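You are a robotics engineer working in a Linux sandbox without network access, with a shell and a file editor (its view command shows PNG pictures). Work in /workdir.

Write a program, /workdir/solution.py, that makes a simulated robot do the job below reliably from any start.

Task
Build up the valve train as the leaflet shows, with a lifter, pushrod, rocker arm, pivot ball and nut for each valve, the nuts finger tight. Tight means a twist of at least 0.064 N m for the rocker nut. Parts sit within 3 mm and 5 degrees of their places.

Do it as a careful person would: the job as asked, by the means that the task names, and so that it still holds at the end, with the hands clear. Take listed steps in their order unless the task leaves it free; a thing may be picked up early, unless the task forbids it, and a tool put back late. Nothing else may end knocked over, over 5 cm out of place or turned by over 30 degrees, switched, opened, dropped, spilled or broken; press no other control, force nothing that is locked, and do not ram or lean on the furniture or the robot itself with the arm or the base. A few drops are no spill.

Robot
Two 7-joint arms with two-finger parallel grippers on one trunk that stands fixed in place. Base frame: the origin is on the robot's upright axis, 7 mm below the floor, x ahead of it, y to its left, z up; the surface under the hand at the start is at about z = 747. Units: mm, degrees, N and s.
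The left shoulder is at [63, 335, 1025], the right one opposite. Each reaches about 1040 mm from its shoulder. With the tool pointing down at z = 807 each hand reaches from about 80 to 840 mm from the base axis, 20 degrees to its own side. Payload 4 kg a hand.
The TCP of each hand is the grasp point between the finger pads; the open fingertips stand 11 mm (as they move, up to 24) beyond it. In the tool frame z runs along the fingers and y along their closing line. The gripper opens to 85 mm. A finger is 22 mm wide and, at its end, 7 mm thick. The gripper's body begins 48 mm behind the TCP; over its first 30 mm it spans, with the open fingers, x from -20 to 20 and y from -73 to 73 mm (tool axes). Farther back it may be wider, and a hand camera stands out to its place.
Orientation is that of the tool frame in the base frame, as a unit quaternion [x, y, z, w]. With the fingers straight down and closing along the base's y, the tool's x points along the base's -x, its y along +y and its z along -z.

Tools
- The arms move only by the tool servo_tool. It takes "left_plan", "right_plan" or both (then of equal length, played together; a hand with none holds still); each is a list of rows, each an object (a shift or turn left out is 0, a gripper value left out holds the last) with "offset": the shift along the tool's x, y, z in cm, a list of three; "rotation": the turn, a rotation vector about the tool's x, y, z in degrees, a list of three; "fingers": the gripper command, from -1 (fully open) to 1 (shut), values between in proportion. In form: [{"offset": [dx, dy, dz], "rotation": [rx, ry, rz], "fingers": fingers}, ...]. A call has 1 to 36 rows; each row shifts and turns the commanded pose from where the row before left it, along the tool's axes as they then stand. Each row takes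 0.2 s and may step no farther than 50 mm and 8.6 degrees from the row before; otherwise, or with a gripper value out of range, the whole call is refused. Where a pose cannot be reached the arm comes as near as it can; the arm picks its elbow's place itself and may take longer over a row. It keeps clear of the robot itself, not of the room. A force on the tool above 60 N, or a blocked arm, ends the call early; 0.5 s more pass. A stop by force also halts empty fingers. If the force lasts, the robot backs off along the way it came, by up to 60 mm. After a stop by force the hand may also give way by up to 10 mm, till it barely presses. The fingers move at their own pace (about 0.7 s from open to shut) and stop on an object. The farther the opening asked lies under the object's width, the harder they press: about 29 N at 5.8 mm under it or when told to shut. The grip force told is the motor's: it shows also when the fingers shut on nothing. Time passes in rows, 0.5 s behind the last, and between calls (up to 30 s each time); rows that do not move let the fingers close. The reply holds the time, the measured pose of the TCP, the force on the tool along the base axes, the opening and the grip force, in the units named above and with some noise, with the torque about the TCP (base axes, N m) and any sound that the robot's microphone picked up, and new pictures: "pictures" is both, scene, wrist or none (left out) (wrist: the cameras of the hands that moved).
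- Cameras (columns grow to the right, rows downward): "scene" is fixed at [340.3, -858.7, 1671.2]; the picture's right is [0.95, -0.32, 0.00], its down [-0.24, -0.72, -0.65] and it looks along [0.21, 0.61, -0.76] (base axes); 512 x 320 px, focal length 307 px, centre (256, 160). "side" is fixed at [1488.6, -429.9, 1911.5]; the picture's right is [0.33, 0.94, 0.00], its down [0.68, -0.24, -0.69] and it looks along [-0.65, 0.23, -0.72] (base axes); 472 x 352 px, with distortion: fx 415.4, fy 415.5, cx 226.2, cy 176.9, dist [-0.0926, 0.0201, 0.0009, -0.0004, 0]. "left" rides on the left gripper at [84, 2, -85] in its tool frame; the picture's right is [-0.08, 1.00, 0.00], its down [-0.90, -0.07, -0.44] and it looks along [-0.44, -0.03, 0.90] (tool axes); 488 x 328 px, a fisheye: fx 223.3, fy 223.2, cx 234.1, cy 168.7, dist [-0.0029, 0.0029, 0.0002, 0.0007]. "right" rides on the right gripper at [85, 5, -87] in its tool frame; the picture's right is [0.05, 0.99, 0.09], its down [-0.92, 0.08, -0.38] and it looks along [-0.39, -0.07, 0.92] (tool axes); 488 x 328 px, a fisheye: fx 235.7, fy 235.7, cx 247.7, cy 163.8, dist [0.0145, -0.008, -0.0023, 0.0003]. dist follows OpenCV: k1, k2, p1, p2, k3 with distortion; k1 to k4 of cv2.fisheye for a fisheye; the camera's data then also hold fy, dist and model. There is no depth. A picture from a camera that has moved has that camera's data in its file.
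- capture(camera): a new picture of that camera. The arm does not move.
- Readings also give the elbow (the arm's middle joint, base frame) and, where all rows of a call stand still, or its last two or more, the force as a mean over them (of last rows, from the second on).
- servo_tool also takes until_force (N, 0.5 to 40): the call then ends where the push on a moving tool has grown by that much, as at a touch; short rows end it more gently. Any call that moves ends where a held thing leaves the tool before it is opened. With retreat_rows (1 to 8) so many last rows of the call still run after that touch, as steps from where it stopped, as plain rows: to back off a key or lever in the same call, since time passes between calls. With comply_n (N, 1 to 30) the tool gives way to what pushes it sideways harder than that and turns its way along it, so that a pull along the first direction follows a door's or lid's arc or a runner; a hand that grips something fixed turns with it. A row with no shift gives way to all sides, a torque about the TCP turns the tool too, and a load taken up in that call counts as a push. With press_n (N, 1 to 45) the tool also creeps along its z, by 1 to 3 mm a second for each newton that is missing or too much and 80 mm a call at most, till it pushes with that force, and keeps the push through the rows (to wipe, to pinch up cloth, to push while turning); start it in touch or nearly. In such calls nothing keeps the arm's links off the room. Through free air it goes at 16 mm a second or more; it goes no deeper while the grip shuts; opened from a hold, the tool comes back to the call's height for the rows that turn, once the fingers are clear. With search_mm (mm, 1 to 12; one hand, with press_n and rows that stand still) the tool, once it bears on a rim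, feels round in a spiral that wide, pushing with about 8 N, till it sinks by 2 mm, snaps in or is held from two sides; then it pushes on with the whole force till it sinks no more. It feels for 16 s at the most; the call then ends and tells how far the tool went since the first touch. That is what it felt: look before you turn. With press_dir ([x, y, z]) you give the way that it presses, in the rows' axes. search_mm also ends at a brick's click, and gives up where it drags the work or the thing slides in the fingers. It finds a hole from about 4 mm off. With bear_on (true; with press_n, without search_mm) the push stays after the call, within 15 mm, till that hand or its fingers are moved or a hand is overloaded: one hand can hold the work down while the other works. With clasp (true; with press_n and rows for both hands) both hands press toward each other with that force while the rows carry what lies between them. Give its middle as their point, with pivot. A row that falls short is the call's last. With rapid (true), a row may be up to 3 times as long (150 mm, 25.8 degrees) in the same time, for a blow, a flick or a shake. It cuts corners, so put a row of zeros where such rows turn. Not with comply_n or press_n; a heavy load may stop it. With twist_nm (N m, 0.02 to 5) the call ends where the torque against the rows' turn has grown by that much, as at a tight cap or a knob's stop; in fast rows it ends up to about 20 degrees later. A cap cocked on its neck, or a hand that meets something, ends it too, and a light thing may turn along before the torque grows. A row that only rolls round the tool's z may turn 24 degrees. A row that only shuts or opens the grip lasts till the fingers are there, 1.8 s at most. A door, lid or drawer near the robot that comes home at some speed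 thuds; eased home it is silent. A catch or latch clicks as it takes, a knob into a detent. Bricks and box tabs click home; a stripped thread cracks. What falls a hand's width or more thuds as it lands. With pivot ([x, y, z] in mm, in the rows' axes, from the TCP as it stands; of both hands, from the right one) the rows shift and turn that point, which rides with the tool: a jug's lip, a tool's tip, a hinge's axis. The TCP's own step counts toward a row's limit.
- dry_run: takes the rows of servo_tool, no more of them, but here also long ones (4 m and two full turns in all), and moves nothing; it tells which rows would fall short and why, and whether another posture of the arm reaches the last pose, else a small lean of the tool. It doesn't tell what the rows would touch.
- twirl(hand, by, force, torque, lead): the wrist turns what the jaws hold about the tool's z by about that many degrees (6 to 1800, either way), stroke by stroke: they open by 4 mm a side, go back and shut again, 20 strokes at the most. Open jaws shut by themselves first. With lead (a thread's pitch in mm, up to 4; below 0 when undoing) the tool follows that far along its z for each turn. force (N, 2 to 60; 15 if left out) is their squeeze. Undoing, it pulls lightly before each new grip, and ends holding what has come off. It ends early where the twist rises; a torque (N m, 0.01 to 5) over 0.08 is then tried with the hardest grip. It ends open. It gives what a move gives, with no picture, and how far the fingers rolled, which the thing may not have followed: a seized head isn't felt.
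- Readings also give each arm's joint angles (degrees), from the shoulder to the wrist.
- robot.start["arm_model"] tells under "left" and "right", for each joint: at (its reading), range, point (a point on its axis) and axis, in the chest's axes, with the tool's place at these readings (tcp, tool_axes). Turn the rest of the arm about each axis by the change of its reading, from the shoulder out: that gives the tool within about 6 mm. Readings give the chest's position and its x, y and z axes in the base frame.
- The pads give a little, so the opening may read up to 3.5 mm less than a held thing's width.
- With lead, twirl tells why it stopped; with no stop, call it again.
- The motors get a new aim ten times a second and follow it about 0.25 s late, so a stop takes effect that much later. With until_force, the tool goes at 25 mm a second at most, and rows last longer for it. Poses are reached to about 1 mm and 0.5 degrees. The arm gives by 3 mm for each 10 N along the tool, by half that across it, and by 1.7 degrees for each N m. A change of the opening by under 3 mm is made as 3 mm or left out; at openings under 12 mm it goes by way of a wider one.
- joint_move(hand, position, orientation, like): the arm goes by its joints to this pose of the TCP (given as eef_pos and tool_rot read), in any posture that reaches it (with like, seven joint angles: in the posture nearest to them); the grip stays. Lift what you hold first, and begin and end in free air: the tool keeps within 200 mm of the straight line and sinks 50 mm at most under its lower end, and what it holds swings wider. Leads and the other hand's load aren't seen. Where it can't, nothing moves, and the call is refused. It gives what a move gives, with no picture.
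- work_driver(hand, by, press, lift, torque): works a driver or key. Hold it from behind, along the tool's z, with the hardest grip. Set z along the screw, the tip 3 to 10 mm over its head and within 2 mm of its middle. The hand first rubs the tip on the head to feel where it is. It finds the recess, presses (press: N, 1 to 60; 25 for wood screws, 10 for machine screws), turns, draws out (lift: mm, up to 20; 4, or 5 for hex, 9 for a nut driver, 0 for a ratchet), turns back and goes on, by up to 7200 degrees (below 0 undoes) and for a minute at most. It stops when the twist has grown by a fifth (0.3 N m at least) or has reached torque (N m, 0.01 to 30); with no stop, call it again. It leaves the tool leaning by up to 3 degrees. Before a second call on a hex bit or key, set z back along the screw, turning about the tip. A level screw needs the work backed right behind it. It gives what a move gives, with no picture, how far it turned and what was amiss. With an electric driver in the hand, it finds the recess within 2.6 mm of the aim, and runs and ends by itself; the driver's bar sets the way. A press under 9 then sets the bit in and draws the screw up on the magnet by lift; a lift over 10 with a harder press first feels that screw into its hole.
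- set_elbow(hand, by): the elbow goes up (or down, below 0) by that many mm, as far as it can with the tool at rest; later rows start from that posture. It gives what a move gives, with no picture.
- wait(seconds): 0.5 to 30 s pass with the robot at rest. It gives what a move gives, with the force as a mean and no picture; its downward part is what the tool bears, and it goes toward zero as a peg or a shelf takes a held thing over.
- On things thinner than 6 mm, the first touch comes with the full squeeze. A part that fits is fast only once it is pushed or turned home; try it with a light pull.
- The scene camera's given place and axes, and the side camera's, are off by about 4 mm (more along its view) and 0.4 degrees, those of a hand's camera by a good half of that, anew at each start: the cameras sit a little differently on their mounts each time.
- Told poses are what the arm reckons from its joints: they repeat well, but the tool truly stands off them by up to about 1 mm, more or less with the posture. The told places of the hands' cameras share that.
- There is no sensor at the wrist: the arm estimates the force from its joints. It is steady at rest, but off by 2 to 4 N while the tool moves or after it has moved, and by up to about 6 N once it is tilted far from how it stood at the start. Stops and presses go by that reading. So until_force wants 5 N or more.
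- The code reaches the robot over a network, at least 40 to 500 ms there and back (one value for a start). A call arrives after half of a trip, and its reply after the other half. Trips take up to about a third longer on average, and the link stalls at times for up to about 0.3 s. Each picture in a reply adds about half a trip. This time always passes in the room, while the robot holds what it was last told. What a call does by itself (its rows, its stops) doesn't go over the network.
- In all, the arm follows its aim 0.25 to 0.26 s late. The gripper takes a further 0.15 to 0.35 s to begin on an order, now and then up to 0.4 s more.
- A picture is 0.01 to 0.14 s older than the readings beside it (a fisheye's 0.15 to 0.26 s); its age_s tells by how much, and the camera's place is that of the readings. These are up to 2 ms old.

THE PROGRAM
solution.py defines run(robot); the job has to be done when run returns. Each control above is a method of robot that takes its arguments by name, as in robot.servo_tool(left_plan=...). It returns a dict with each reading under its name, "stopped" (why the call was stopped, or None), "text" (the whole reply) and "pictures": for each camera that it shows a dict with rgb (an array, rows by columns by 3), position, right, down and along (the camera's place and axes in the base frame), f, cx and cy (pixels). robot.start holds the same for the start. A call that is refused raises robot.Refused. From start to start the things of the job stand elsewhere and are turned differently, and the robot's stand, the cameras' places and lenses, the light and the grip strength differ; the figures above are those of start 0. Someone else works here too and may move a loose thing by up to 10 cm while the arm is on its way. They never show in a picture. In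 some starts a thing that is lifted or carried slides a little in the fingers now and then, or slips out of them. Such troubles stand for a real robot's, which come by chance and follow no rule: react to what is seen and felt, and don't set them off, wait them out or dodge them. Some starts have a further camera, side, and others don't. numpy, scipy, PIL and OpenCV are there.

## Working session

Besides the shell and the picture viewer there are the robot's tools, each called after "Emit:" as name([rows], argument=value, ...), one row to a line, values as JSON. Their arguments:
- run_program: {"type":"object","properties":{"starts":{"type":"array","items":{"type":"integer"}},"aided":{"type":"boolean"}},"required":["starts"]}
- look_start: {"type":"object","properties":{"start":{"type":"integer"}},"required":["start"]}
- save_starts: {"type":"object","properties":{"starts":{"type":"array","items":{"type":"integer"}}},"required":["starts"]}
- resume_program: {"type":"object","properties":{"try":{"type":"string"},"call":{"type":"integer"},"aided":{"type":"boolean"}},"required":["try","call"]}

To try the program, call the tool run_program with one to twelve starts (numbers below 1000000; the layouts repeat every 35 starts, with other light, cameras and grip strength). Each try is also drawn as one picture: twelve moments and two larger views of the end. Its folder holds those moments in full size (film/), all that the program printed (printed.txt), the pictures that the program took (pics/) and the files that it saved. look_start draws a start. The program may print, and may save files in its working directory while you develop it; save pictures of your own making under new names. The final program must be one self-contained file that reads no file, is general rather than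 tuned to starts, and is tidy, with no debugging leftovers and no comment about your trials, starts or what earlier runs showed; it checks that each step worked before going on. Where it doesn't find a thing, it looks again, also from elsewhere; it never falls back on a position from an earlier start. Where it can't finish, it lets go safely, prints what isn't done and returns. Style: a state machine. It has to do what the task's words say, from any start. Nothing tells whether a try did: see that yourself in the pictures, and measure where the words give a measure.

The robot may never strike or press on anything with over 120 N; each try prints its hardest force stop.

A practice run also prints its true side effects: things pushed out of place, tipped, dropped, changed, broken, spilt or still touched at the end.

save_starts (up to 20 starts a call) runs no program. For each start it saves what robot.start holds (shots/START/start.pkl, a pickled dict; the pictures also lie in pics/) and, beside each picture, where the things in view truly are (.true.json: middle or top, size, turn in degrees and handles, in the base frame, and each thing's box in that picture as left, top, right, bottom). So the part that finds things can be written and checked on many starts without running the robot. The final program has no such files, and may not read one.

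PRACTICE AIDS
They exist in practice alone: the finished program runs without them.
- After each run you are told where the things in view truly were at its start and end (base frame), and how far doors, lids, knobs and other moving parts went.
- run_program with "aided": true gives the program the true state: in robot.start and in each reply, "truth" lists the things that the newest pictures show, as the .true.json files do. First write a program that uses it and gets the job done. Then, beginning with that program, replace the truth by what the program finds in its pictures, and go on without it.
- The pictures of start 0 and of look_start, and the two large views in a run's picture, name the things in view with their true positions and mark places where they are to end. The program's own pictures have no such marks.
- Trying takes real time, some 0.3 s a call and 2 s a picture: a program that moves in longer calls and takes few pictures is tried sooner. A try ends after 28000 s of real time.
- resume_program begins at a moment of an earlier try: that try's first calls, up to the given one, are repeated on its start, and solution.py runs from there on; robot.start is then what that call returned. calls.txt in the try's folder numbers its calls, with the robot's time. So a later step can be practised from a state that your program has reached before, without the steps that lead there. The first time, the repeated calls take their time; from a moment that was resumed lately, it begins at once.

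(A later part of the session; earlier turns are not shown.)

```bash
cd /workdir && cat src/e_ground.py src/f_parts.py src/g_finding.py
```

```text
# ---------------------------------------------------------------------------- the table


def largest_patches(mask, count):
    """The largest connected patches of a mask, each as a mask."""
    labels, _ = ndimage.label(mask)
    sizes = np.bincount(labels.ravel())[1:]
    return [labels == i + 1 for i in np.argsort(-sizes)[:count]]


def enclosing_rectangle(points):
    """The level pose, facing about along x, and the size of the least rectangle round the points."""
    centre, _, angle = cv2.minAreaRect(points[:, :2].astype(np.float32))
    pose = shift(*centre, 0) @ turn(((angle + 45) % 90 - 45) * Z)
    return pose, np.ptp(apply(inverse(pose), points), axis=0)[:2]


def learn_wood(views, engine):
    """Notes the colour that the table near the engine has in each camera."""
    points = apply(engine, box((-200, -170, -140, 115, 140), range(-300, 301, 20), (0,)))
    for mount in {view.mount for view in views}:
        samples = [view.sample(view.project(points), view.tones) for view in views if view.mount is mount]
        mount.wood = np.median(np.vstack([tones[clear] for tones, clear in samples]), axis=0)


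def ground_votes(views, engine, cells):
    """For each cell, the share of the views that show wood there, and the share that show a tray."""
    votes, counts = 0, 0
    for view in views:
        found, clear = view.sample(view.project(apply(engine, cells)), view.grounds)
        clear[clear] = ~ENGINE_BULK.hides(cells[clear], apply(inverse(engine), view.eye))
        votes, counts = votes + found * clear[..., None], counts + clear[..., None]
    return np.moveaxis(votes / np.maximum(counts, 1), -1, 0)


def fit_tray(views, engine, cells):
    """The shape and pose of the tray that covers these cells."""
    rough, size = enclosing_rectangle(cells)
    shape = TRAYS[int(size.prod() > 36500)]
    if abs(size[1] - 2 * shape.high[0]) < abs(size[0] - 2 * shape.high[0]) - 30:
        rough = rough @ turn(-np.copysign(90, rough[1, 0]) * Z)

    def place(values):
        return engine @ rough @ shift(*values[:2], 0) @ turn(values[2] * Z)

    def sights(values):
        return [(view, shape, inverse(view.pose) @ place(values)) for view in views]

    return shape, place(align(sights, np.zeros(3), [5, 5, 5], (4, 2, 2)))


class Relief:
    """Things of unknown shape: over each covered cell, solid up to where some view shows wood behind."""

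    STEP = 10.0

    def __init__(self, views, engine, cells, covered):
        columns = cells[covered][:, None] + box((0,), (0,), np.arange(0, 330, self.STEP))
        free = np.zeros(columns.shape[:2], bool)
        for view in views if covered.any() else ():
            found, clear = view.sample(view.project(apply(engine, columns)), view.grounds)
            free |= ndimage.binary_opening(clear & (found[..., 0] > 0.5), np.ones((1, 4)))
        heights = np.zeros(covered.shape)
        heights[covered] = self.STEP * np.cumprod(~free, axis=1).sum(1)
        self.heights = ndimage.grey_closing(heights, 5) * ndimage.binary_propagation(heights > 90, mask=covered)
        for patch in largest_patches(self.heights > 0, 1):
            self.heights[patch] = np.minimum(self.heights, self.easel(cells, patch))[patch]
        air = self.heights[..., None] <= np.arange(0, 450, self.STEP)
        self.field = self.STEP * (ndimage.distance_transform_edt(air) - 1)
        self.low, self.high = cells[0, 0], cells[-1, -1] + heights.max() * Z

    @staticmethod
    def easel(cells, patch):
        """How high the leaflet, which leans back from a long straight edge, can be over this patch."""
        columns = np.flatnonzero(patch.any(0))
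        front = cells[patch.argmax(0)[columns], columns]
        depths = [(front @ bearing(yaw), bearing(yaw)) for yaw in range(-30, 31)]
        depth, back = max(depths, key=lambda pair: np.sum(pair[0] < pair[0].min() + 12))
        if np.sum(depth < depth.min() + 15) < 25:
            return np.inf
        return 1.8 * (cells @ back - depth.min() + 15)

    def distance(self, points, exact_within=np.inf):
        found = ndimage.map_coordinates(self.field, (points - self.low).T / self.STEP, order=1, mode="nearest")
        return np.minimum(found, exact_within)


class Table:
    """The table top with the engine, the trays and the other things that stand on it."""

    def __init__(self, views, engine):
        self.engine = engine
        learn_wood(views, engine)
        cells = grid(np.arange(-400, 600, 5), np.arange(-750, 750, 5))
        wood, tray = ground_votes(views, engine, cells + TRAY_TOP / 2 * Z)
        self.trays = [fit_tray(views, engine, cells[patch])
                      for patch in largest_patches(tray > 0.4, 2) if patch.sum() > 600]
        bare, = largest_patches(ndimage.binary_opening(wood + tray > 0.6, iterations=3), 1)
        middle, size = enclosing_rectangle(cells[bare])
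        self.top = Shape([box(*zip(-size / 2, size / 2), (-200, 200))]), engine @ middle
        points = apply(engine, cells.reshape(-1, 3))
        covered = (wood < 0.3).ravel() & (distance_from(*self.top, points) < 5)
        for shape, pose in self.screens:
            covered &= distance_from(shape, pose, points, 15) > 12
        covered = ndimage.binary_opening(covered.reshape(wood.shape), np.ones((7, 7)))
        self.clutter = Relief(views, engine, cells[::2, ::2], covered[::2, ::2]), engine

    @property
    def screens(self):
        return [(ENGINE, self.engine), *self.trays]

    @property
    def sleeves(self):
        return [foot for shape, pose in self.trays if shape is TRAYS[0] for foot in apply(pose, SLEEVES)]

    def ground(self, points):
        """The points, each moved up or down onto the table, a tray or the engine's foot."""
        result = np.array(points, float)
        result[:, 2] = self.engine[2, 3]
        decks = [(PLATE, self.engine), (SHELF, self.engine)]
        decks += [(np.column_stack([shape.low, [*shape.high[:2], TRAY_TOP]]), pose) for shape, pose in self.trays]
        for limits, pose in decks:
            (low, high), local = np.transpose(limits), apply(inverse(pose), points)
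            result[((low < local) & (local < high))[:, :2].all(1), 2] = apply(pose, high)[2]
        return result

    def cells(self, step, inset=0.0):
        """Points all over the open ground."""
        shape, pose = self.top
        xs, ys = (np.arange(low + inset, high - inset, step) for low, high in zip(shape.low[:2], shape.high))
        points = self.ground(apply(pose, grid(xs, ys).reshape(-1, 3)))
        return points[(distance_from(*self.clutter, points) > -5)
                      & (distance_from(ENGINE_BULK, self.engine, points + 10 * Z, 5) > 4)]
# ---------------------------------------------------------------------------- the parts

BLACK, STEEL, ZINC = np.eye(3)


@dataclass(eq=False)
class Kind:
    """A sort of part. Its frame lies at its middle, with z up as it sits in the engine."""
    name: str
    shape: Shape
    spots: np.ndarray
    rests: list
    clarity: float


@dataclass(eq=False)
class Part:
    kind: Kind
    pose: np.ndarray
    score: float = 0.0

    @property
    def centre(self):
        return self.pose[:3, 3]

    @property
    def bottom(self):
        return apply(self.pose, self.kind.shape.corners)[:, 2].min()

    @property
    def core(self):
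        """Points well inside the part."""
        spans = [np.linspace(-0.6, 0.6, 7 if size > 20 else 3) * size for size in self.kind.shape.high]
        return apply(self.pose, box(*spans))

    @property
    def balls(self):
        """Balls (x, y, z, radius) that cover the part."""
        sizes = self.kind.shape.high
        radius = np.hypot(*np.sort(sizes)[:2])
        end = np.eye(3)[sizes.argmax()] * max(sizes.max() - 0.7 * radius, 0)
        return np.column_stack([apply(self.pose, np.linspace(-end, end, 9)), np.full(9, radius)])

    def overlaps(self, other):
        if np.linalg.norm(self.centre - other.centre) > self.kind.shape.high.max() + other.kind.shape.high.max():
            return False
        return any(np.all(np.abs(apply(inverse(a.pose), b.core)) < a.kind.shape.high - 1, axis=1).any()
                   for a, b in ((self, other), (other, self)))


def spots(points, normals, finish):
    """Points with the finish that they show toward their normal, or to all sides if it is zero."""
    return np.hstack([np.broadcast_to(values, (len(points), 3)) for values in (points, normals, finish)])


def rests(tilt, headings, span=360):
    """A way to lie on level ground, as its turns."""
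    return [turn(span * i / headings * Z) @ turn(tilt) for i in range(headings)]


def lifter_kind():
    radius, top = 10.75, 25.15
    edges = [ring(0, 0, top, radius, 20), ring(0, 0, top, 7.9, 16), flanks(0, 0, radius, (-top, top), 6),
             ring(0, 0, -top, radius, 14), ring(0, 0, -3.3, radius, 10), ring(0, 0, 3.3, radius, 10)]
    around = polygon(0, 0, 0, 1, 8)
    marks = [spots(4 * around + top * Z, Z, BLACK), spots(9.3 * around + top * Z, Z, STEEL),
             spots(6 * around - top * Z, -Z, STEEL), spots(radius * around, around, BLACK),
             *(spots(radius * around + z * Z, around, STEEL) for z in (-14, 14))]
    return Kind("lifter", Shape([post(0, 0, radius, (-top, top), 24)], edges), np.vstack(marks),
                [rests(0 * Y, 1), rests(90 * Y, 24), rests(180 * Y, 1)], 0.55)


def pushrod_kind():
    radius, top = 3.95, 70.4
    solid = np.vstack([post(0, 0, radius, (3 - top, top - 3)), post(0, 0, 1.5, (-top, top))])
    ends = [np.hstack([np.tile((top - radius) * end * Z, (8, 1)), polygon(0, 0, 0, 1, 8), np.full((8, 1), radius)])
            for end in (-1, 1)]
    shape = Shape([solid], [flanks(0, 0, radius, (8 - top, top - 8), 7)], ends)
    return Kind("pushrod", shape, spots(box((0,), (0,), range(-25, 56, 10)), 0, BLACK),
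                [rests(0 * Y, 1), rests(90 * Y, 36, 180)], 0.6)


def rocker_kind():
    half, wall = 13.15, 10.85
    ridge = [(-38.8, 3.6), (-20.2, 9.1), (13.2, 9.1), (38.8, 3.6)]
    belly = [(-23.8, -1.5), (-19.2, -9.1), (8.1, -9.1), (12.7, -1.5)]
    solids = [box((-19.2, 8.1), (-half, half), (-9.1, -6.8)), box((-38.8, -22), (-half, half), (-1.5, 2)),
              box((11, 38.8), (-half, half), (-1.5, 2)), post(-29.8, 0, 5, (2, 6), 8)]
    edges = [line((x, -wall, 2), (x, wall, 2), 3.5) for x in (-38.8, -22, 11, 38.8)]
    edges += [rectangle((-11.6, 0.5), (-5.6, 5.6), z, 4) for z in (-6.8, -9.1)]
    edges += [ring(-29.8, 0, 2.5, 5.5, 8), *(line((x, -half, -9.1), (x, half, -9.1), 3.5) for x in (-19.2, 8.1))]
    rims = []
    for side in (1, -1):
        ys = (side * wall, side * half)
        solids += [slab(ridge + [(-38.8, -1.5), (38.8, -1.5)], ys), slab(belly, ys)]
        edges.append(chain(slab(ridge, ys[1:]), 4.5))
        rims.append(chain(slab([(-38.8, -1.5), *belly, (38.8, -1.5)], ys[1:]), 6))
    marks = spots(box((-34, -26, 16, 24, 33), (-7, 7), (2,)), 0, ZINC)
    return Kind("rocker arm", Shape(solids, edges, rims), marks,
                [rests(0 * X, 36), rests(180 * X, 36), rests(90 * X, 36), rests(-90 * X, 36)], 0.52)


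def ball_kind():
    radius, top, equator, bore = 9.75, 5.55, 2.75, 5.15
    rings = [polygon(0, 0, z, np.sqrt(radius ** 2 - min(z - equator, 0) ** 2), 16)
             for z in (top, equator, 0, -2.2, -4, -top)]
    round_side = np.hstack([np.tile(equator * Z, (26, 1)), Shape.BEVELS, np.full((26, 1), radius)])
    edges = [ring(0, 0, top, radius, 20), ring(0, 0, top, bore, 12), ring(0, 0, -top, bore, 12)]
    marks = [spots(polygon(0, 0, top, 7.5, 8), Z, STEEL), spots(polygon(0, 0, -3.5, 7.5, 8), -Z, STEEL + BLACK)]
    return Kind("pivot ball", Shape([np.vstack(rings)], edges, [round_side]), np.vstack(marks),
                [rests(0 * Y, 1), rests(50 * Y, 8), rests(90 * Y, 8), rests(180 * Y, 1)], 0.75)


def nut_kind():
    top = 12.2
    corners = apply(turn(30 * Z), polygon(0, 0, 0, 9.35, 6))
    edges = [line(corner - top * Z, corner + top * Z, 5) for corner in corners]
    rims = [chain(corners + z * Z, 3, closed=True) for z in (-top, top)]
    marks = [spots(0.6 * corners + z * Z, 0, BLACK) for z in (-8, 8)]
    return Kind("nut", Shape([np.vstack([corners - top * Z, corners + top * Z])], edges, rims), np.vstack(marks),
                [rests(90 * Y, 9, 180), rests(0 * Y, 3, 60)], 0.54)


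KINDS = LIFTER, PUSHROD, ROCKER, BALL, NUT = lifter_kind(), pushrod_kind(), rocker_kind(), ball_kind(), nut_kind()
# ---------------------------------------------------------------------------- finding parts

SURE, LIKELY, DOUBTFUL = 0.7, 0.5, 0.33


def evidence(view, kind, pose, offsets):
    """How well the edges and the finish of a part fit the picture at each offset, and how much that counts."""
    eye = apply(inverse(pose), view.eye)
    points, tangents = kind.shape.outline(eye)
    along = np.subtract(*view.project(apply(pose, [points + tangents, points])))
    length = np.linalg.norm(along, axis=1) + 1e-6
    across = np.float32([along[:, 1] ** 2 - along[:, 0] ** 2, -2 * along.prod(1)] / length ** 2)
    points = apply(pose, points)
    grain, shown = view.sample(view.project(points, offsets), view.grain)
    if len(offsets) == 1:
        shown &= view.unscreened(points + offsets)
    fit = (grain[..., 0] * across[0] + grain[..., 1] * across[1]) * shown
    lengthwise = length * (0.5 + 0.45 * unit(across @ length) @ across)
    edges = [fit @ share / (shown @ share + 0.3) for share in (lengthwise, length - lengthwise)]
    edges = 0.65 * np.minimum(*edges) + 0.35 * np.maximum(*edges)
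    marks, normals, finishes = kind.spots[:, :3], kind.spots[:, 3:6], kind.spots[:, 6:]
    facing = np.where(normals.any(1), ramp(normals @ unit(eye), 0.6, 0.9), 1)
    found, clear = view.sample(view.project(apply(pose, marks), offsets), view.finishes)
    finish = (np.minimum(np.einsum("ijk,jk->ij", found, finishes), 1) * clear @ facing + 0.2) / (clear @ facing + 0.5)
    return edges, finish, shown.mean(1) ** 3 * (330 / np.linalg.norm(eye)) ** 2 * 330 * length.mean() / view.focal[0]


def likeness(views, kind, pose, offsets=np.zeros((1, 3)), open_to=1.0):
    """How much the views look like this part at each offset, from about 0 to 1."""
    edges, finish, weights = np.moveaxis([evidence(view, kind, pose, offsets) for view in views], 1, 0)
    weights = weights * open_to
    weights /= weights.sum(0) + 0.08
    return (edges * weights).sum(0) * (0.3 + 0.7 * (finish * weights).sum(0)) / kind.clarity


def best_views(views, points, count):
    """The nearest views that show the points."""
    def merit(view):
        shown = view.sample(view.project(points))[1]
        shown[shown] = view.unscreened(points[shown])
        return shown.mean() / np.linalg.norm(view.eye - points.mean(0)) ** 2

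    rated = sorted(((merit(view), i) for i, view in enumerate(views)), reverse=True)
    return [views[i] for value, i in rated[:count] if value > 0]


def refine(views, part, reaches, leeway=(5, 5, 3, 8, 8, 20)):
    """The part, moved onto its edges in the pictures."""
    def place(values):
        return shift(values[:3]) @ turn_about(part.centre, values[3:]) @ part.pose

    def sights(values):
        pose = place(values)
        return [(view, part.kind.shape, camera @ pose) for view, camera in zip(views, cameras)]

    cameras = [inverse(view.pose) for view in views]
    pose = place(align(sights, np.zeros(6), leeway, reaches))
    return Part(part.kind, pose, likeness(views, part.kind, pose)[0])


def busy_cells(views, table, cells):
    """The cells of the ground near which the views show edges in more than one direction."""
    total, weights = 0, 1e-3
    points, to_engine = cells + 8 * Z, inverse(table.engine)
    for view in views:
        values, shown = view.sample(view.project(points), view.bustle)
        shown[shown] = ~ENGINE_BULK.hides(apply(to_engine, points[shown]), apply(to_engine, view.eye))
        weight = shown * (300 / np.linalg.norm(points - view.eye, axis=-1)) ** 4
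        total, weights = total + weight * np.minimum(values, 0.25), weights + weight
    return cells[total > 0.19 * weights]


def guesses(views, table, cells, kind, turns):
    """The best places for a part that lies in one of these turns on one of these cells, best first."""
    found = []
    tiles = np.unique(cells[:, :2] // 90, axis=0, return_inverse=True)[1].ravel()
    for tile in np.unique(tiles):
        places = cells[tiles == tile]
        middle = places.mean(0)
        near = best_views(views, places[::5] + 10 * Z, 3)
        open_to = np.array([view.unscreened(places + 20 * Z) for view in near]) + 0.2
        for rest in turns if near else ():
            pose = rest @ scaled(scale_of(table.engine))
            pose = shift(middle - apply(pose, kind.shape.corners)[:, 2].min() * Z) @ pose
            scores = likeness(near, kind, pose, places - middle, open_to)
            found += [Part(kind, shift(places[i] - middle) @ pose, scores[i])
                      for i in np.argsort(-scores)[:12] if scores[i] > 0.15]
    return sorted(found, key=lambda part: -part.score)


def firm_up(views, guess):
    """The best fit of a part near a guess."""
    views = best_views(views, guess.core + 5 * Z, 6)
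    if not views:
        return Part(guess.kind, guess.pose)
    offsets = box((-2.4, -1.2, 0, 1.2, 2.4), (-2.4, -1.2, 0, 1.2, 2.4), (-4, 0, 4))
    scores = likeness(views, guess.kind, guess.pose, offsets) - 0.01 * np.abs(offsets[:, 2])
    return refine(views, Part(guess.kind, shift(offsets[scores.argmax()]) @ guess.pose), (2, 1.5, 1.5))


def right_way_round(views, part):
    """The best fit of the part as it is, end for end, or upside down."""
    def merit(fit):
        explained = sum(len(fit.kind.shape.outline(apply(inverse(fit.pose), view.eye))[0]) for view in views)
        return (fit.score + 0.04 * fit.pose[2, 2]) * explained ** 0.4

    flips = {LIFTER: [Y], BALL: [Y], ROCKER: [X, Y, Z]}.get(part.kind, [])
    return max((firm_up(views, Part(part.kind, part.pose @ turn(180 * axis))) for axis in (0 * Z, *flips)), key=merit)


def settled(table, part):
    """The part, set square on the ground if it is seen to lie nearly so."""
    pose = part.pose
    if part.kind in (LIFTER, PUSHROD, BALL):
        pose = frame(part.centre, np.cross(Z, pose[:3, 2] + 1e-6 * X), pose[:3, 2]) @ scaled(scale_of(pose))
    ups = np.vstack([Z, -Z, polygon(0, 0, 0, 1, 6 if part.kind is NUT else 4)]) @ rigid(pose)[:3, :3].T
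    up = ups[ups[:, 2].argmax()]
    if angle_between(up, Z) < 120 / part.kind.shape.high.max() - 1.5:
        pose = turn_about(part.centre, angle_between(up, Z) * unit(np.cross(up, Z))) @ pose
    sunk = table.ground(part.core)[:, 2] - Part(part.kind, pose).bottom
    sunk = sunk[np.abs(sunk).argmin()]
    return Part(part.kind, shift(sunk * (sunk > -3) * Z) @ pose, part.score)


def discounted(table, part):
    """The engine's bolt heads look like pivot balls, so a ball that is seen at one is only a hunch."""
    at_bolt = part.kind is BALL and np.linalg.norm(apply(table.engine, BOLTS) - part.centre, axis=1).min() < 9
    return Part(part.kind, part.pose, min(part.score, DOUBTFUL + 0.05 * part.score)) if at_bolt else part


def sift(parts):
    """The best of these parts that do not take up one another's room."""
    kept = []
    for part in sorted(parts, key=lambda part: -part.score):
        if not any(part.overlaps(other) for other in kept):
            kept.append(part)
    return kept


def find_kind(views, table, cells, kind, turns, count, known):
    """Parts of one kind; each place gets a few tries before the next is looked at."""
    found, tries = [], {}
    for guess in guesses(views, table, cells, kind, turns):
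        place = next((other for other in tries if guess.overlaps(other)), guess)
        if tries.get(place, 0) >= 3 or any(guess.overlaps(other) for other in known if other.score > 0.85):
            continue
        if distance_from(ENGINE, table.engine, guess.core + 2 * Z, 1).min() < -3.5:
            continue
        if place is guess and len(tries) >= count:
            break
        tries[place] = tries.get(place, 0) + 1
        found.append(discounted(table, firm_up(views, guess)))
    return [part for part in found if distance_from(ENGINE, table.engine, part.core + 2 * Z, 1).min() > -2]


def rod_in_sleeve(views, table, foot):
    """The best fit of a pushrod that stands on this spot, leaning any way."""
    leans = np.vstack([0 * Z, polygon(0, 0, 0, 3, 6), polygon(0, 0, 0, 6, 12)])
    poses = [shift(foot) @ turn(lean) @ scaled(scale_of(table.engine)) @ shift(PUSHROD.shape.high * Z) for lean in leans]
    return max((firm_up(views, Part(PUSHROD, pose)) for pose in poses), key=lambda part: part.score)


def find_parts(views, table, cells, wanted):
    """The parts on these cells, best first; parts that lie unusually are sought while some are missing."""
    feet = [foot for foot in table.sleeves if np.abs(cells - foot).max(1).min() < 5] if PUSHROD in wanted else []
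    found = [rod_in_sleeve(views, table, foot) for foot in feet]
    cells = busy_cells(views, table, cells)
    for way in range(max(len(kind.rests) for kind in wanted)):
        for kind, count in wanted.items():
            lacking = count - sum(part.kind is kind and part.score > SURE for part in found)
            if lacking > 0 and way < len(kind.rests):
                found = sift(found + find_kind(views, table, cells, kind, kind.rests[way], lacking + 3 + 5 * (kind is BALL), found))
                for part in found:
                    if part.score > 0.85:
                        cells = cells[distance_from(part.kind.shape, part.pose, cells + 6 * Z, 5) > 3]
    return [part for part in found if part.score > DOUBTFUL]
```

```bash
cd /workdir && cat src/h_bench.py src/i_planning.py
```

```text
# ---------------------------------------------------------------------------- free room

TRAVEL_MARGIN = 16.0
UNSURVEYED = Shape([box((-2000, 2000), (-2000, 2000), (0, 260))])
TRUNK = Shape([box((-50, 170), (-460, 460), (650, 760)), post(0, 0, 45, (760, 2000)),
               post(60, 330, 60, (760, 1090)), post(60, -330, 60, (760, 1090))])


class Bench:
    """What is known of the work and of the things about it."""

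    def __init__(self, engine):
        self.engine = engine
        self.table = None
        self.loose, self.hunches, self.fitted = [], [], {}
        self.fingerprints = []

    @property
    def table_z(self):
        return self.engine[2, 3]

    def solids(self):
        fixtures = self.table.screens if self.table else [(UNSURVEYED, self.engine)]
        parts = [*self.loose, *self.fitted.values()]
        return fixtures + [(part.kind.shape, part.pose) for part in parts]

    def room(self, centres, radii):
        """The free room about each ball, exact up to the travel margin."""
        room, reach = centres[:, 2] - self.table_z, radii + TRAVEL_MARGIN
        low, high = centres.min(0) - reach.max(), centres.max(0) + reach.max()
        for shape, pose in [(TRUNK, np.eye(4)), *self.solids()] + ([self.table.clutter] if self.table else []):
            corners = apply(pose, box(*zip(shape.low, shape.high)))
            if (corners.min(0) < high).all() and (corners.max(0) > low).all():
                near = np.maximum(corners.min(0) - centres, centres - corners.max(0)).max(1) < reach
                room[near] = np.minimum(room[near], distance_from(shape, pose, centres[near], reach[near]))
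        return np.minimum(room - radii, TRAVEL_MARGIN)

    def clearance(self, arm, poses, hand):
        """For each tool pose, the least room left about the hand's balls and the forearm."""
        poses = np.reshape(poses, (-1, 4, 4))
        elbow, wrist, _ = arm.postures(poses)
        forearm = wrist[:, None] + np.linspace(0.15, 1, 6)[:, None] * (elbow - wrist)[:, None]
        centres = np.concatenate([hand[:, :3] @ poses[:, :3, :3].swapaxes(1, 2) + poses[:, None, :3, 3], forearm], 1)
        radii = np.tile(np.concatenate([hand[:, 3], np.full(6, 55.0)]), len(poses))
        return self.room(centres.reshape(-1, 3), radii).reshape(len(poses), -1).min(1)

    def drop(self, tool, gap):
        """How far the fingertips stand above the ground."""
        tips = apply(tool, box((-11, 0, 11), (-gap / 2 - 6.5, -gap / 2, gap / 2, gap / 2 + 6.5), (tip_reach(gap),)))
        return (tips - self.table.ground(tips))[:, 2].min()

    def leaves(self, margin, arm, poses, hand, all_or_none=False):
        """Whether each tool pose leaves this margin; the bulky end of the hand is tried first."""
        free = np.ones(len(poses), bool)
        for piece in np.array_split(hand[::-1], min(1 + len(poses) // 12, 6)):
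            if free.any() and (free.all() or not all_or_none):
                free[free] = self.clearance(arm, poses[free], piece) > margin
        return free

    def can_glide(self, arm, start, goal, hand, margin):
        poses = glide(start, goal, 10, 4)
        return arm.can_glide(poses) and self.clearance(arm, poses, hand).min() >= margin

    def climb(self, arm, pose, level, hand):
        """The corners of a free way from a tool pose to open air at a level; None if there is none."""
        outward = unit(self.engine[:3, 0]) * np.sign(apply(inverse(self.engine), pose[:3, 3])[0])
        for porch in pose, pose @ shift(-40 * Z), pose @ shift(-90 * Z), shift(60 * outward) @ pose:
            top = arm.drawn_in(shift(0, 0, level - porch[2, 3]) @ porch) if level > porch[2, 3] else porch
            at_pose, at_porch, at_top = self.clearance(arm, [pose, porch, top], hand) - 1
            if (at_top >= TRAVEL_MARGIN - 2 and self.can_glide(arm, pose, porch, hand, min(at_pose, 4))
                    and self.can_glide(arm, porch, top, hand, min(at_porch, 8))):
                return [pose, porch, top]
        return None

    def can_swing(self, arm, joints, hand, margin):
        return all(self.leaves(margin, arm, arm.sweep(a, b), hand, all_or_none=True).all()
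                   for a, b in zip(joints, joints[1:]))

    def route(self, arm, goal):
        """A low free way to a tool pose, as the poses on its way up, across and down; None if there is none."""
        start, hand = arm.pose, arm.hand
        margin = min(*self.clearance(arm, [start, goal], hand) - 1, 8)
        if arm.miss(goal) < 60 and self.can_glide(arm, start, goal, hand, margin):
            return [goal], [], []
        ends = []
        for level in np.arange(min(start[2, 3], goal[2, 3]), self.table_z + 600, 30):
            up = self.climb(arm, start, level, hand)
            ends.append(up and (down := self.climb(arm, goal, level, hand)) and (up, down))
            ways = [(*pair, []) for pair in ends[-1:] if pair]
            ways += [(*pair, [via]) for pair in ends[-3:-2] if pair for via in arm.detours(pair[0][-1], pair[1][-1])]
            for up, down, vias in ways:
                if self.can_swing(arm, arm.postures([up[-1], *vias, down[-1]])[2], hand, TRAVEL_MARGIN - 3):
                    return up[1:], [*vias, down[-1]], down[-2::-1]
        return None

    def travel(self, arm, goals):
        """Takes the tool to the first of these poses that a free way leads to, and gives that pose."""
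        for goal in itertools.islice(goals, 5):
            if way := self.route(arm, goal):
                up, across, down = way
                arm.move(*up)
                for pose in across:
                    plain = arm.postures([arm.pose, pose])[2]
                    if not (self.can_swing(arm, [arm.joints, plain[1]], arm.hand, 6) and arm.swing(pose)):
                        arm.move(*arm.sweep(*arm.postures([arm.pose, pose])[2])[2:-1:2], pose)
                arm.move(*down)
                return goal
        raise Trouble(f"no free way for the {arm.side} hand")

    def vantages(self, arm, target, distance, sight, facing):
        """Tool poses from which the hand camera sees the target about along the line of sight, best first."""
        lens = inverse(arm.camera @ turn(8 * X))
        leans = [(0, 0), *itertools.product((10, 20, 30, 42), range(0, 360, 30))]
        poses, costs = [], []
        for (tilt, around), farther in itertools.product(leans, (0, 50, 110)):
            eye = frame(target, Y, sight) @ turn(tilt * bearing(around)) @ shift(0, 0, -distance - farther)
            aims = apply(inverse(self.engine), np.vstack([polygon(*target, 10, 4), eye[:3, 3]]))
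            cameras = eye @ spins(18)
            poses.append(cameras @ lens)
            costs.append(tilt + 0.4 * farther + 100 * ENGINE_BULK.hides(aims[:-1], aims[-1]).mean()
                         - 18 * cameras[:, :3, 1] @ facing)
        poses, costs = np.concatenate(poses), np.concatenate(costs)
        strain = arm.strain(poses)
        costs += 8 * strain + 0.05 * np.abs(arm.postures(poses)[2][:, 6] - arm.joints[6])
        for i in np.argsort(costs):
            if strain[i] < 0.9 and self.clearance(arm, poses[i], arm.hand)[0] >= TRAVEL_MARGIN - 1:
                yield poses[i]

    def look(self, arm):
        view = arm.look()
        view.screens = self.table.screens if self.table else []
        return view

    def look_at(self, arm, target, distance, sight=-Z, facing=0 * X):
        self.travel(arm, self.vantages(arm, target, distance, sight, facing))
        return self.look(arm)
# ---------------------------------------------------------------------------- planning

PAD_HALF_WIDTH, TIP_CLEARANCE, HOVER, STEEPEST = 11.0, 1.5, 45.0, 60


@dataclass
class Fitting:
    """How a kind of part is held and where it goes; poses are those for a valve at y = 0."""
    pinches: list
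    symmetries: np.ndarray
    seat: np.ndarray
    stations: list


def pinches(points, directions, width, cost=0.0):
    """Ways to pinch a part, as (point between the pads, closing line, width, cost)."""
    return [(point, direction, width, cost) for point in points for direction in directions]


def fitting(ways, symmetries, seat, hover, release):
    return Fitting(ways, symmetries, seat, [shift(hover * Z) @ seat, shift(release * Z) @ seat])


def pushrod_at(lean, lift=0.0):
    return shift(BORE_X, 0, 76.3 + lift) @ turn(lean * Y) @ shift(0, 0, 66.4)


def fittings():
    around, either_end = polygon(0, 0, 0, 1, 24), np.concatenate([spins(24), spins(24) @ turn(180 * Y)])
    return {
        LIFTER: fitting(pinches([17 * Z], around, 21.5) + pinches([-17 * Z], around[::2], 21.5, 30),
                        spins(24), shift(BORE_X, 0, 54.2), 42, 7),
        PUSHROD: Fitting(pinches([60 * Z, -60 * Z], around, 7.9), either_end, pushrod_at(16),
                         [pushrod_at(4, 20), pushrod_at(4), pushrod_at(14, 1)]),
        ROCKER: fitting(pinches([Z - 4 * X], (Y, -Y), 26.3) + pinches([Z - 16 * X, Z + 10 * X], (Y, -Y), 26.3, 8)
                        + pinches([2 * Z - 29 * X, 2 * Z + 27 * X], (Y, -Y), 26.3, 20)
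                        + pinches([7 * Z - 4 * X], (Y, -Y), 26.3, 5) + pinches([-5 * X], (Z, -Z), 18.2)
                        + pinches(box((-5.5,), (-12, 12), (6,)), (Y, -Y), 2.3, 25),
                        spins(1), shift(5.6, 0, 209), 41, 0),
        BALL: fitting(pinches([3.5 * Z], around, 19.5), spins(24), shift(0, 0, 208), 38, 19),
        NUT: fitting(pinches([3 * Z, -3 * Z], around[::4], 16.2) + pinches([3 * Z, -3 * Z], around[2::4], 18.7, 4)
                     + pinches([0 * Z], (Z, -Z), 24.4, 10), either_end, shift(0, 0, 227), 28, 10),
    }


FITTINGS = fittings()


@dataclass
class Plan:
    """Which hand takes a part, how, and to which valve; with no valve it is only set down more handily."""
    cost: float
    arm: Arm
    part: Part
    tool: np.ndarray
    width: float
    opening: int
    valve: int = None

    @property
    def held(self):
        return Part(self.part.kind, inverse(self.tool) @ self.part.pose)


def hover_over(tool, share=1.0):
    """The tool's pose so far along the way back from a grasp."""
    return shift(min(30 * share, 4) * Z) @ tool @ shift(0, 0, -HOVER * share)


def on_valve(engine, valve, pose):
    return engine @ shift(0, VALVE_YS[valve], 0) @ pose


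def grasps(part, rolls):
    """Tool poses that pinch the part above the ground it lies on, with their widths and costs."""
    pitch, aside, short = box(range(-STEEPEST, STEEPEST + 1, 5), (-6, -3, 0, 3, 6, 8), (-3, 0, 3)).T
    pitches = np.array([turn(angle * Y) for angle in pitch])
    sine, cosine = np.abs(pitches[:, 0, 2]), pitches[:, 2, 2]
    tools, widths, costs = [np.zeros((0, 4, 4))], [[]], [[]]
    for (point, direction, width, cost), roll in itertools.product(FITTINGS[part.kind].pinches, rolls):
        point, across = apply(part.pose, point), unit(part.pose[:3, :3] @ direction)
        upright = frame(point, across, across[2] * across - Z) @ turn(roll * X)
        width = width * scale_of(part.pose) + 0.15 * abs(roll)
        if abs(across[2]) < 0.55 and width < OPEN - 5 and point[2] > part.centre[2] - 12:
            height = point[2] - part.bottom - TIP_CLEARANCE - abs(upright[2, 1]) * (width / 2 + 10)
            depth = (height - (PAD_HALF_WIDTH - aside) * sine) / cosine
            depth = np.where(short < 0, depth, np.minimum(depth, 9)) - short
            inset = np.minimum(depth, PAD_HALF_WIDTH - np.abs(aside))
            poses = upright @ pitches
            poses[:, :3, 3] += ((np.where(pitch < 0, -1, 1) * aside)[:, None] * poses[:, :3, 0]
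                                + (depth - tip_reach(width))[:, None] * poses[:, :3, 2])
            cost += lean_cost(poses) + 0.8 * (9 - inset) ** 2 + 0.3 * np.abs(aside) + 60 * abs(upright[2, 1])
            usable = (inset > 1.5) & (depth <= 9)
            tools.append(poses[usable])
            costs.append(cost[usable])
            widths.append(np.full(usable.sum(), width))
    return map(np.concatenate, (tools, widths, costs))


def fingertips(tools, gaps):
    """For each tool pose and opening, the middles of both fingertips."""
    middles = tools[..., :3, 3] + tip_reach(gaps)[..., None] * tools[..., :3, 2]
    return np.array([middles + side * gaps[..., None] * tools[..., :3, 1] for side in (-0.5, 0.5)])


def lean_cost(tools):
    return 0.004 * np.degrees(np.arccos(np.clip(-tools[:, 2, 2], -1, 1))) ** 2


def seatings(bench, arm, held, width, valves, margin=3.0):
    """The ways in which a held part can go to a seat, as (cost, valve, the part's turn), best first."""
    ways = FITTINGS[held.kind]
    choices = list(itertools.product(valves, ways.symmetries))
    tools = np.array([on_valve(bench.engine, valve, ways.stations) @ spin for valve, spin in choices])
    tools = tools @ inverse(held.pose)
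    strain = arm.strain(tools).reshape(len(tools), -1).max(1)
    askew = 1 - np.abs(tools[:, 0, :3, 1] @ unit(bench.engine[:3, 1]))
    costs = 12 * strain + lean_cost(tools[:, 0]) + (60 if held.kind is PUSHROD else 8) * askew
    costs += 15 * (held.kind is PUSHROD) * (tools[:, 0, :3, 0] @ bench.engine[:3, 0] > 0)
    possible = (strain < 1.1 - 0.05 * margin) & (tools[:, 0, 2, 2] < -0.2)
    order = np.argsort(costs)
    for batch in np.split(order[possible[order]], [2, 40])[:2]:
        for station in range(len(ways.stations)):
            batch = batch[bench.leaves(margin, arm, tools[batch, station], hand_balls(round(width + 10)))]
        yield from ((costs[i], *choices[i]) for i in batch if arm.can_glide(tools[i]))


def resting_turn(held):
    """The tool's turn for setting a held part down, and the tilt that the part is then left with."""
    axis = unit(held.pose[:3, 2])
    up = unit(axis[2] * axis - Z + 1e-3 * X) if held.kind in (PUSHROD, NUT) else axis
    lean = angle_between(up, -Z)
    hinge = unit(np.cross(up, -Z) + 1e-6 * Y)
    return turn(180 * Y) @ turn(min(lean, STEEPEST) * hinge), max(lean - STEEPEST, 0)


def free_grasps(bench, arm, part, rolls):
    """Plans for the grasps that the arm can reach and has room for, cheapest first."""
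    tools, widths, costs = grasps(part, rolls)
    strain = np.maximum(arm.strain(tools), arm.strain(hover_over(tools)))

    def with_slack(slack, margin, extra):
        openings = np.minimum(np.round(widths + slack), OPEN)
        tips = fingertips(tools, openings)
        repeats = sum(np.exp(-((tips - spot) ** 2).sum(-1) / 15).sum(0) for spot in bench.fingerprints)
        totals = costs + extra + 12 * strain + 25 * repeats
        order = np.argsort(totals)
        trials = [(shift((margin + 1) * way), 0, 0.3) for way in polygon(0, 0, 0, 1, 5)]
        trials += [(np.eye(4), share, margin) for share in (1, 0.15, 0.4, 0.7)]
        for batch in np.split(order[strain[order] < 0.95], 8 * 2 ** np.arange(13)):
            free = np.ones(len(batch), bool)
            for opening, (error, share, room) in itertools.product(set(openings[batch]), trials):
                tried = free & (openings[batch] == opening)
                free[tried] = bench.leaves(room, arm, error @ hover_over(tools[batch[tried]], share), hand_balls(opening))
            yield from (Plan(totals[i], arm, part, tools[i], widths[i], openings[i]) for i in batch[free])

    return heapq.merge(with_slack(16, 4, 0), with_slack(8, 3, 12), with_slack(7, 0.5, 35), key=lambda plan: plan.cost)


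def direct_plan(bench, arm, part, valves):
    """The cheapest way for this arm to take the part straight to one of the valves; None if there is none."""
    best, tried = None, set()
    for plan in free_grasps(bench, arm, part, (0,)):
        if best and plan.cost > best.cost - 3:
            break
        alike = *(8 * plan.held.pose[:3, 2]).round(), part.kind is ROCKER and plan.held.pose[1, 1].round()
        if alike not in tried and plan.width > 5:
            tried.add(alike)
            for extra, valve, _ in itertools.islice(seatings(bench, arm, plan.held, plan.width, valves), 1):
                if best is None or plan.cost + extra < best.cost:
                    best = replace(plan, cost=plan.cost + extra, valve=valve)
    return best


def shifting_plan(bench, arm, part):
    """The cheapest way for this arm to take the part and set it down the right way up; None if there is none."""
    best = None
    for plan in itertools.islice(free_grasps(bench, arm, part, (0, -12, 12, -24, 24)), 3000):
        if best and plan.cost >= best.cost:
            break
        plan.cost += 2 * resting_turn(plan.held)[1]
        if best is None or plan.cost < best.cost:
            best = plan
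    return best
```

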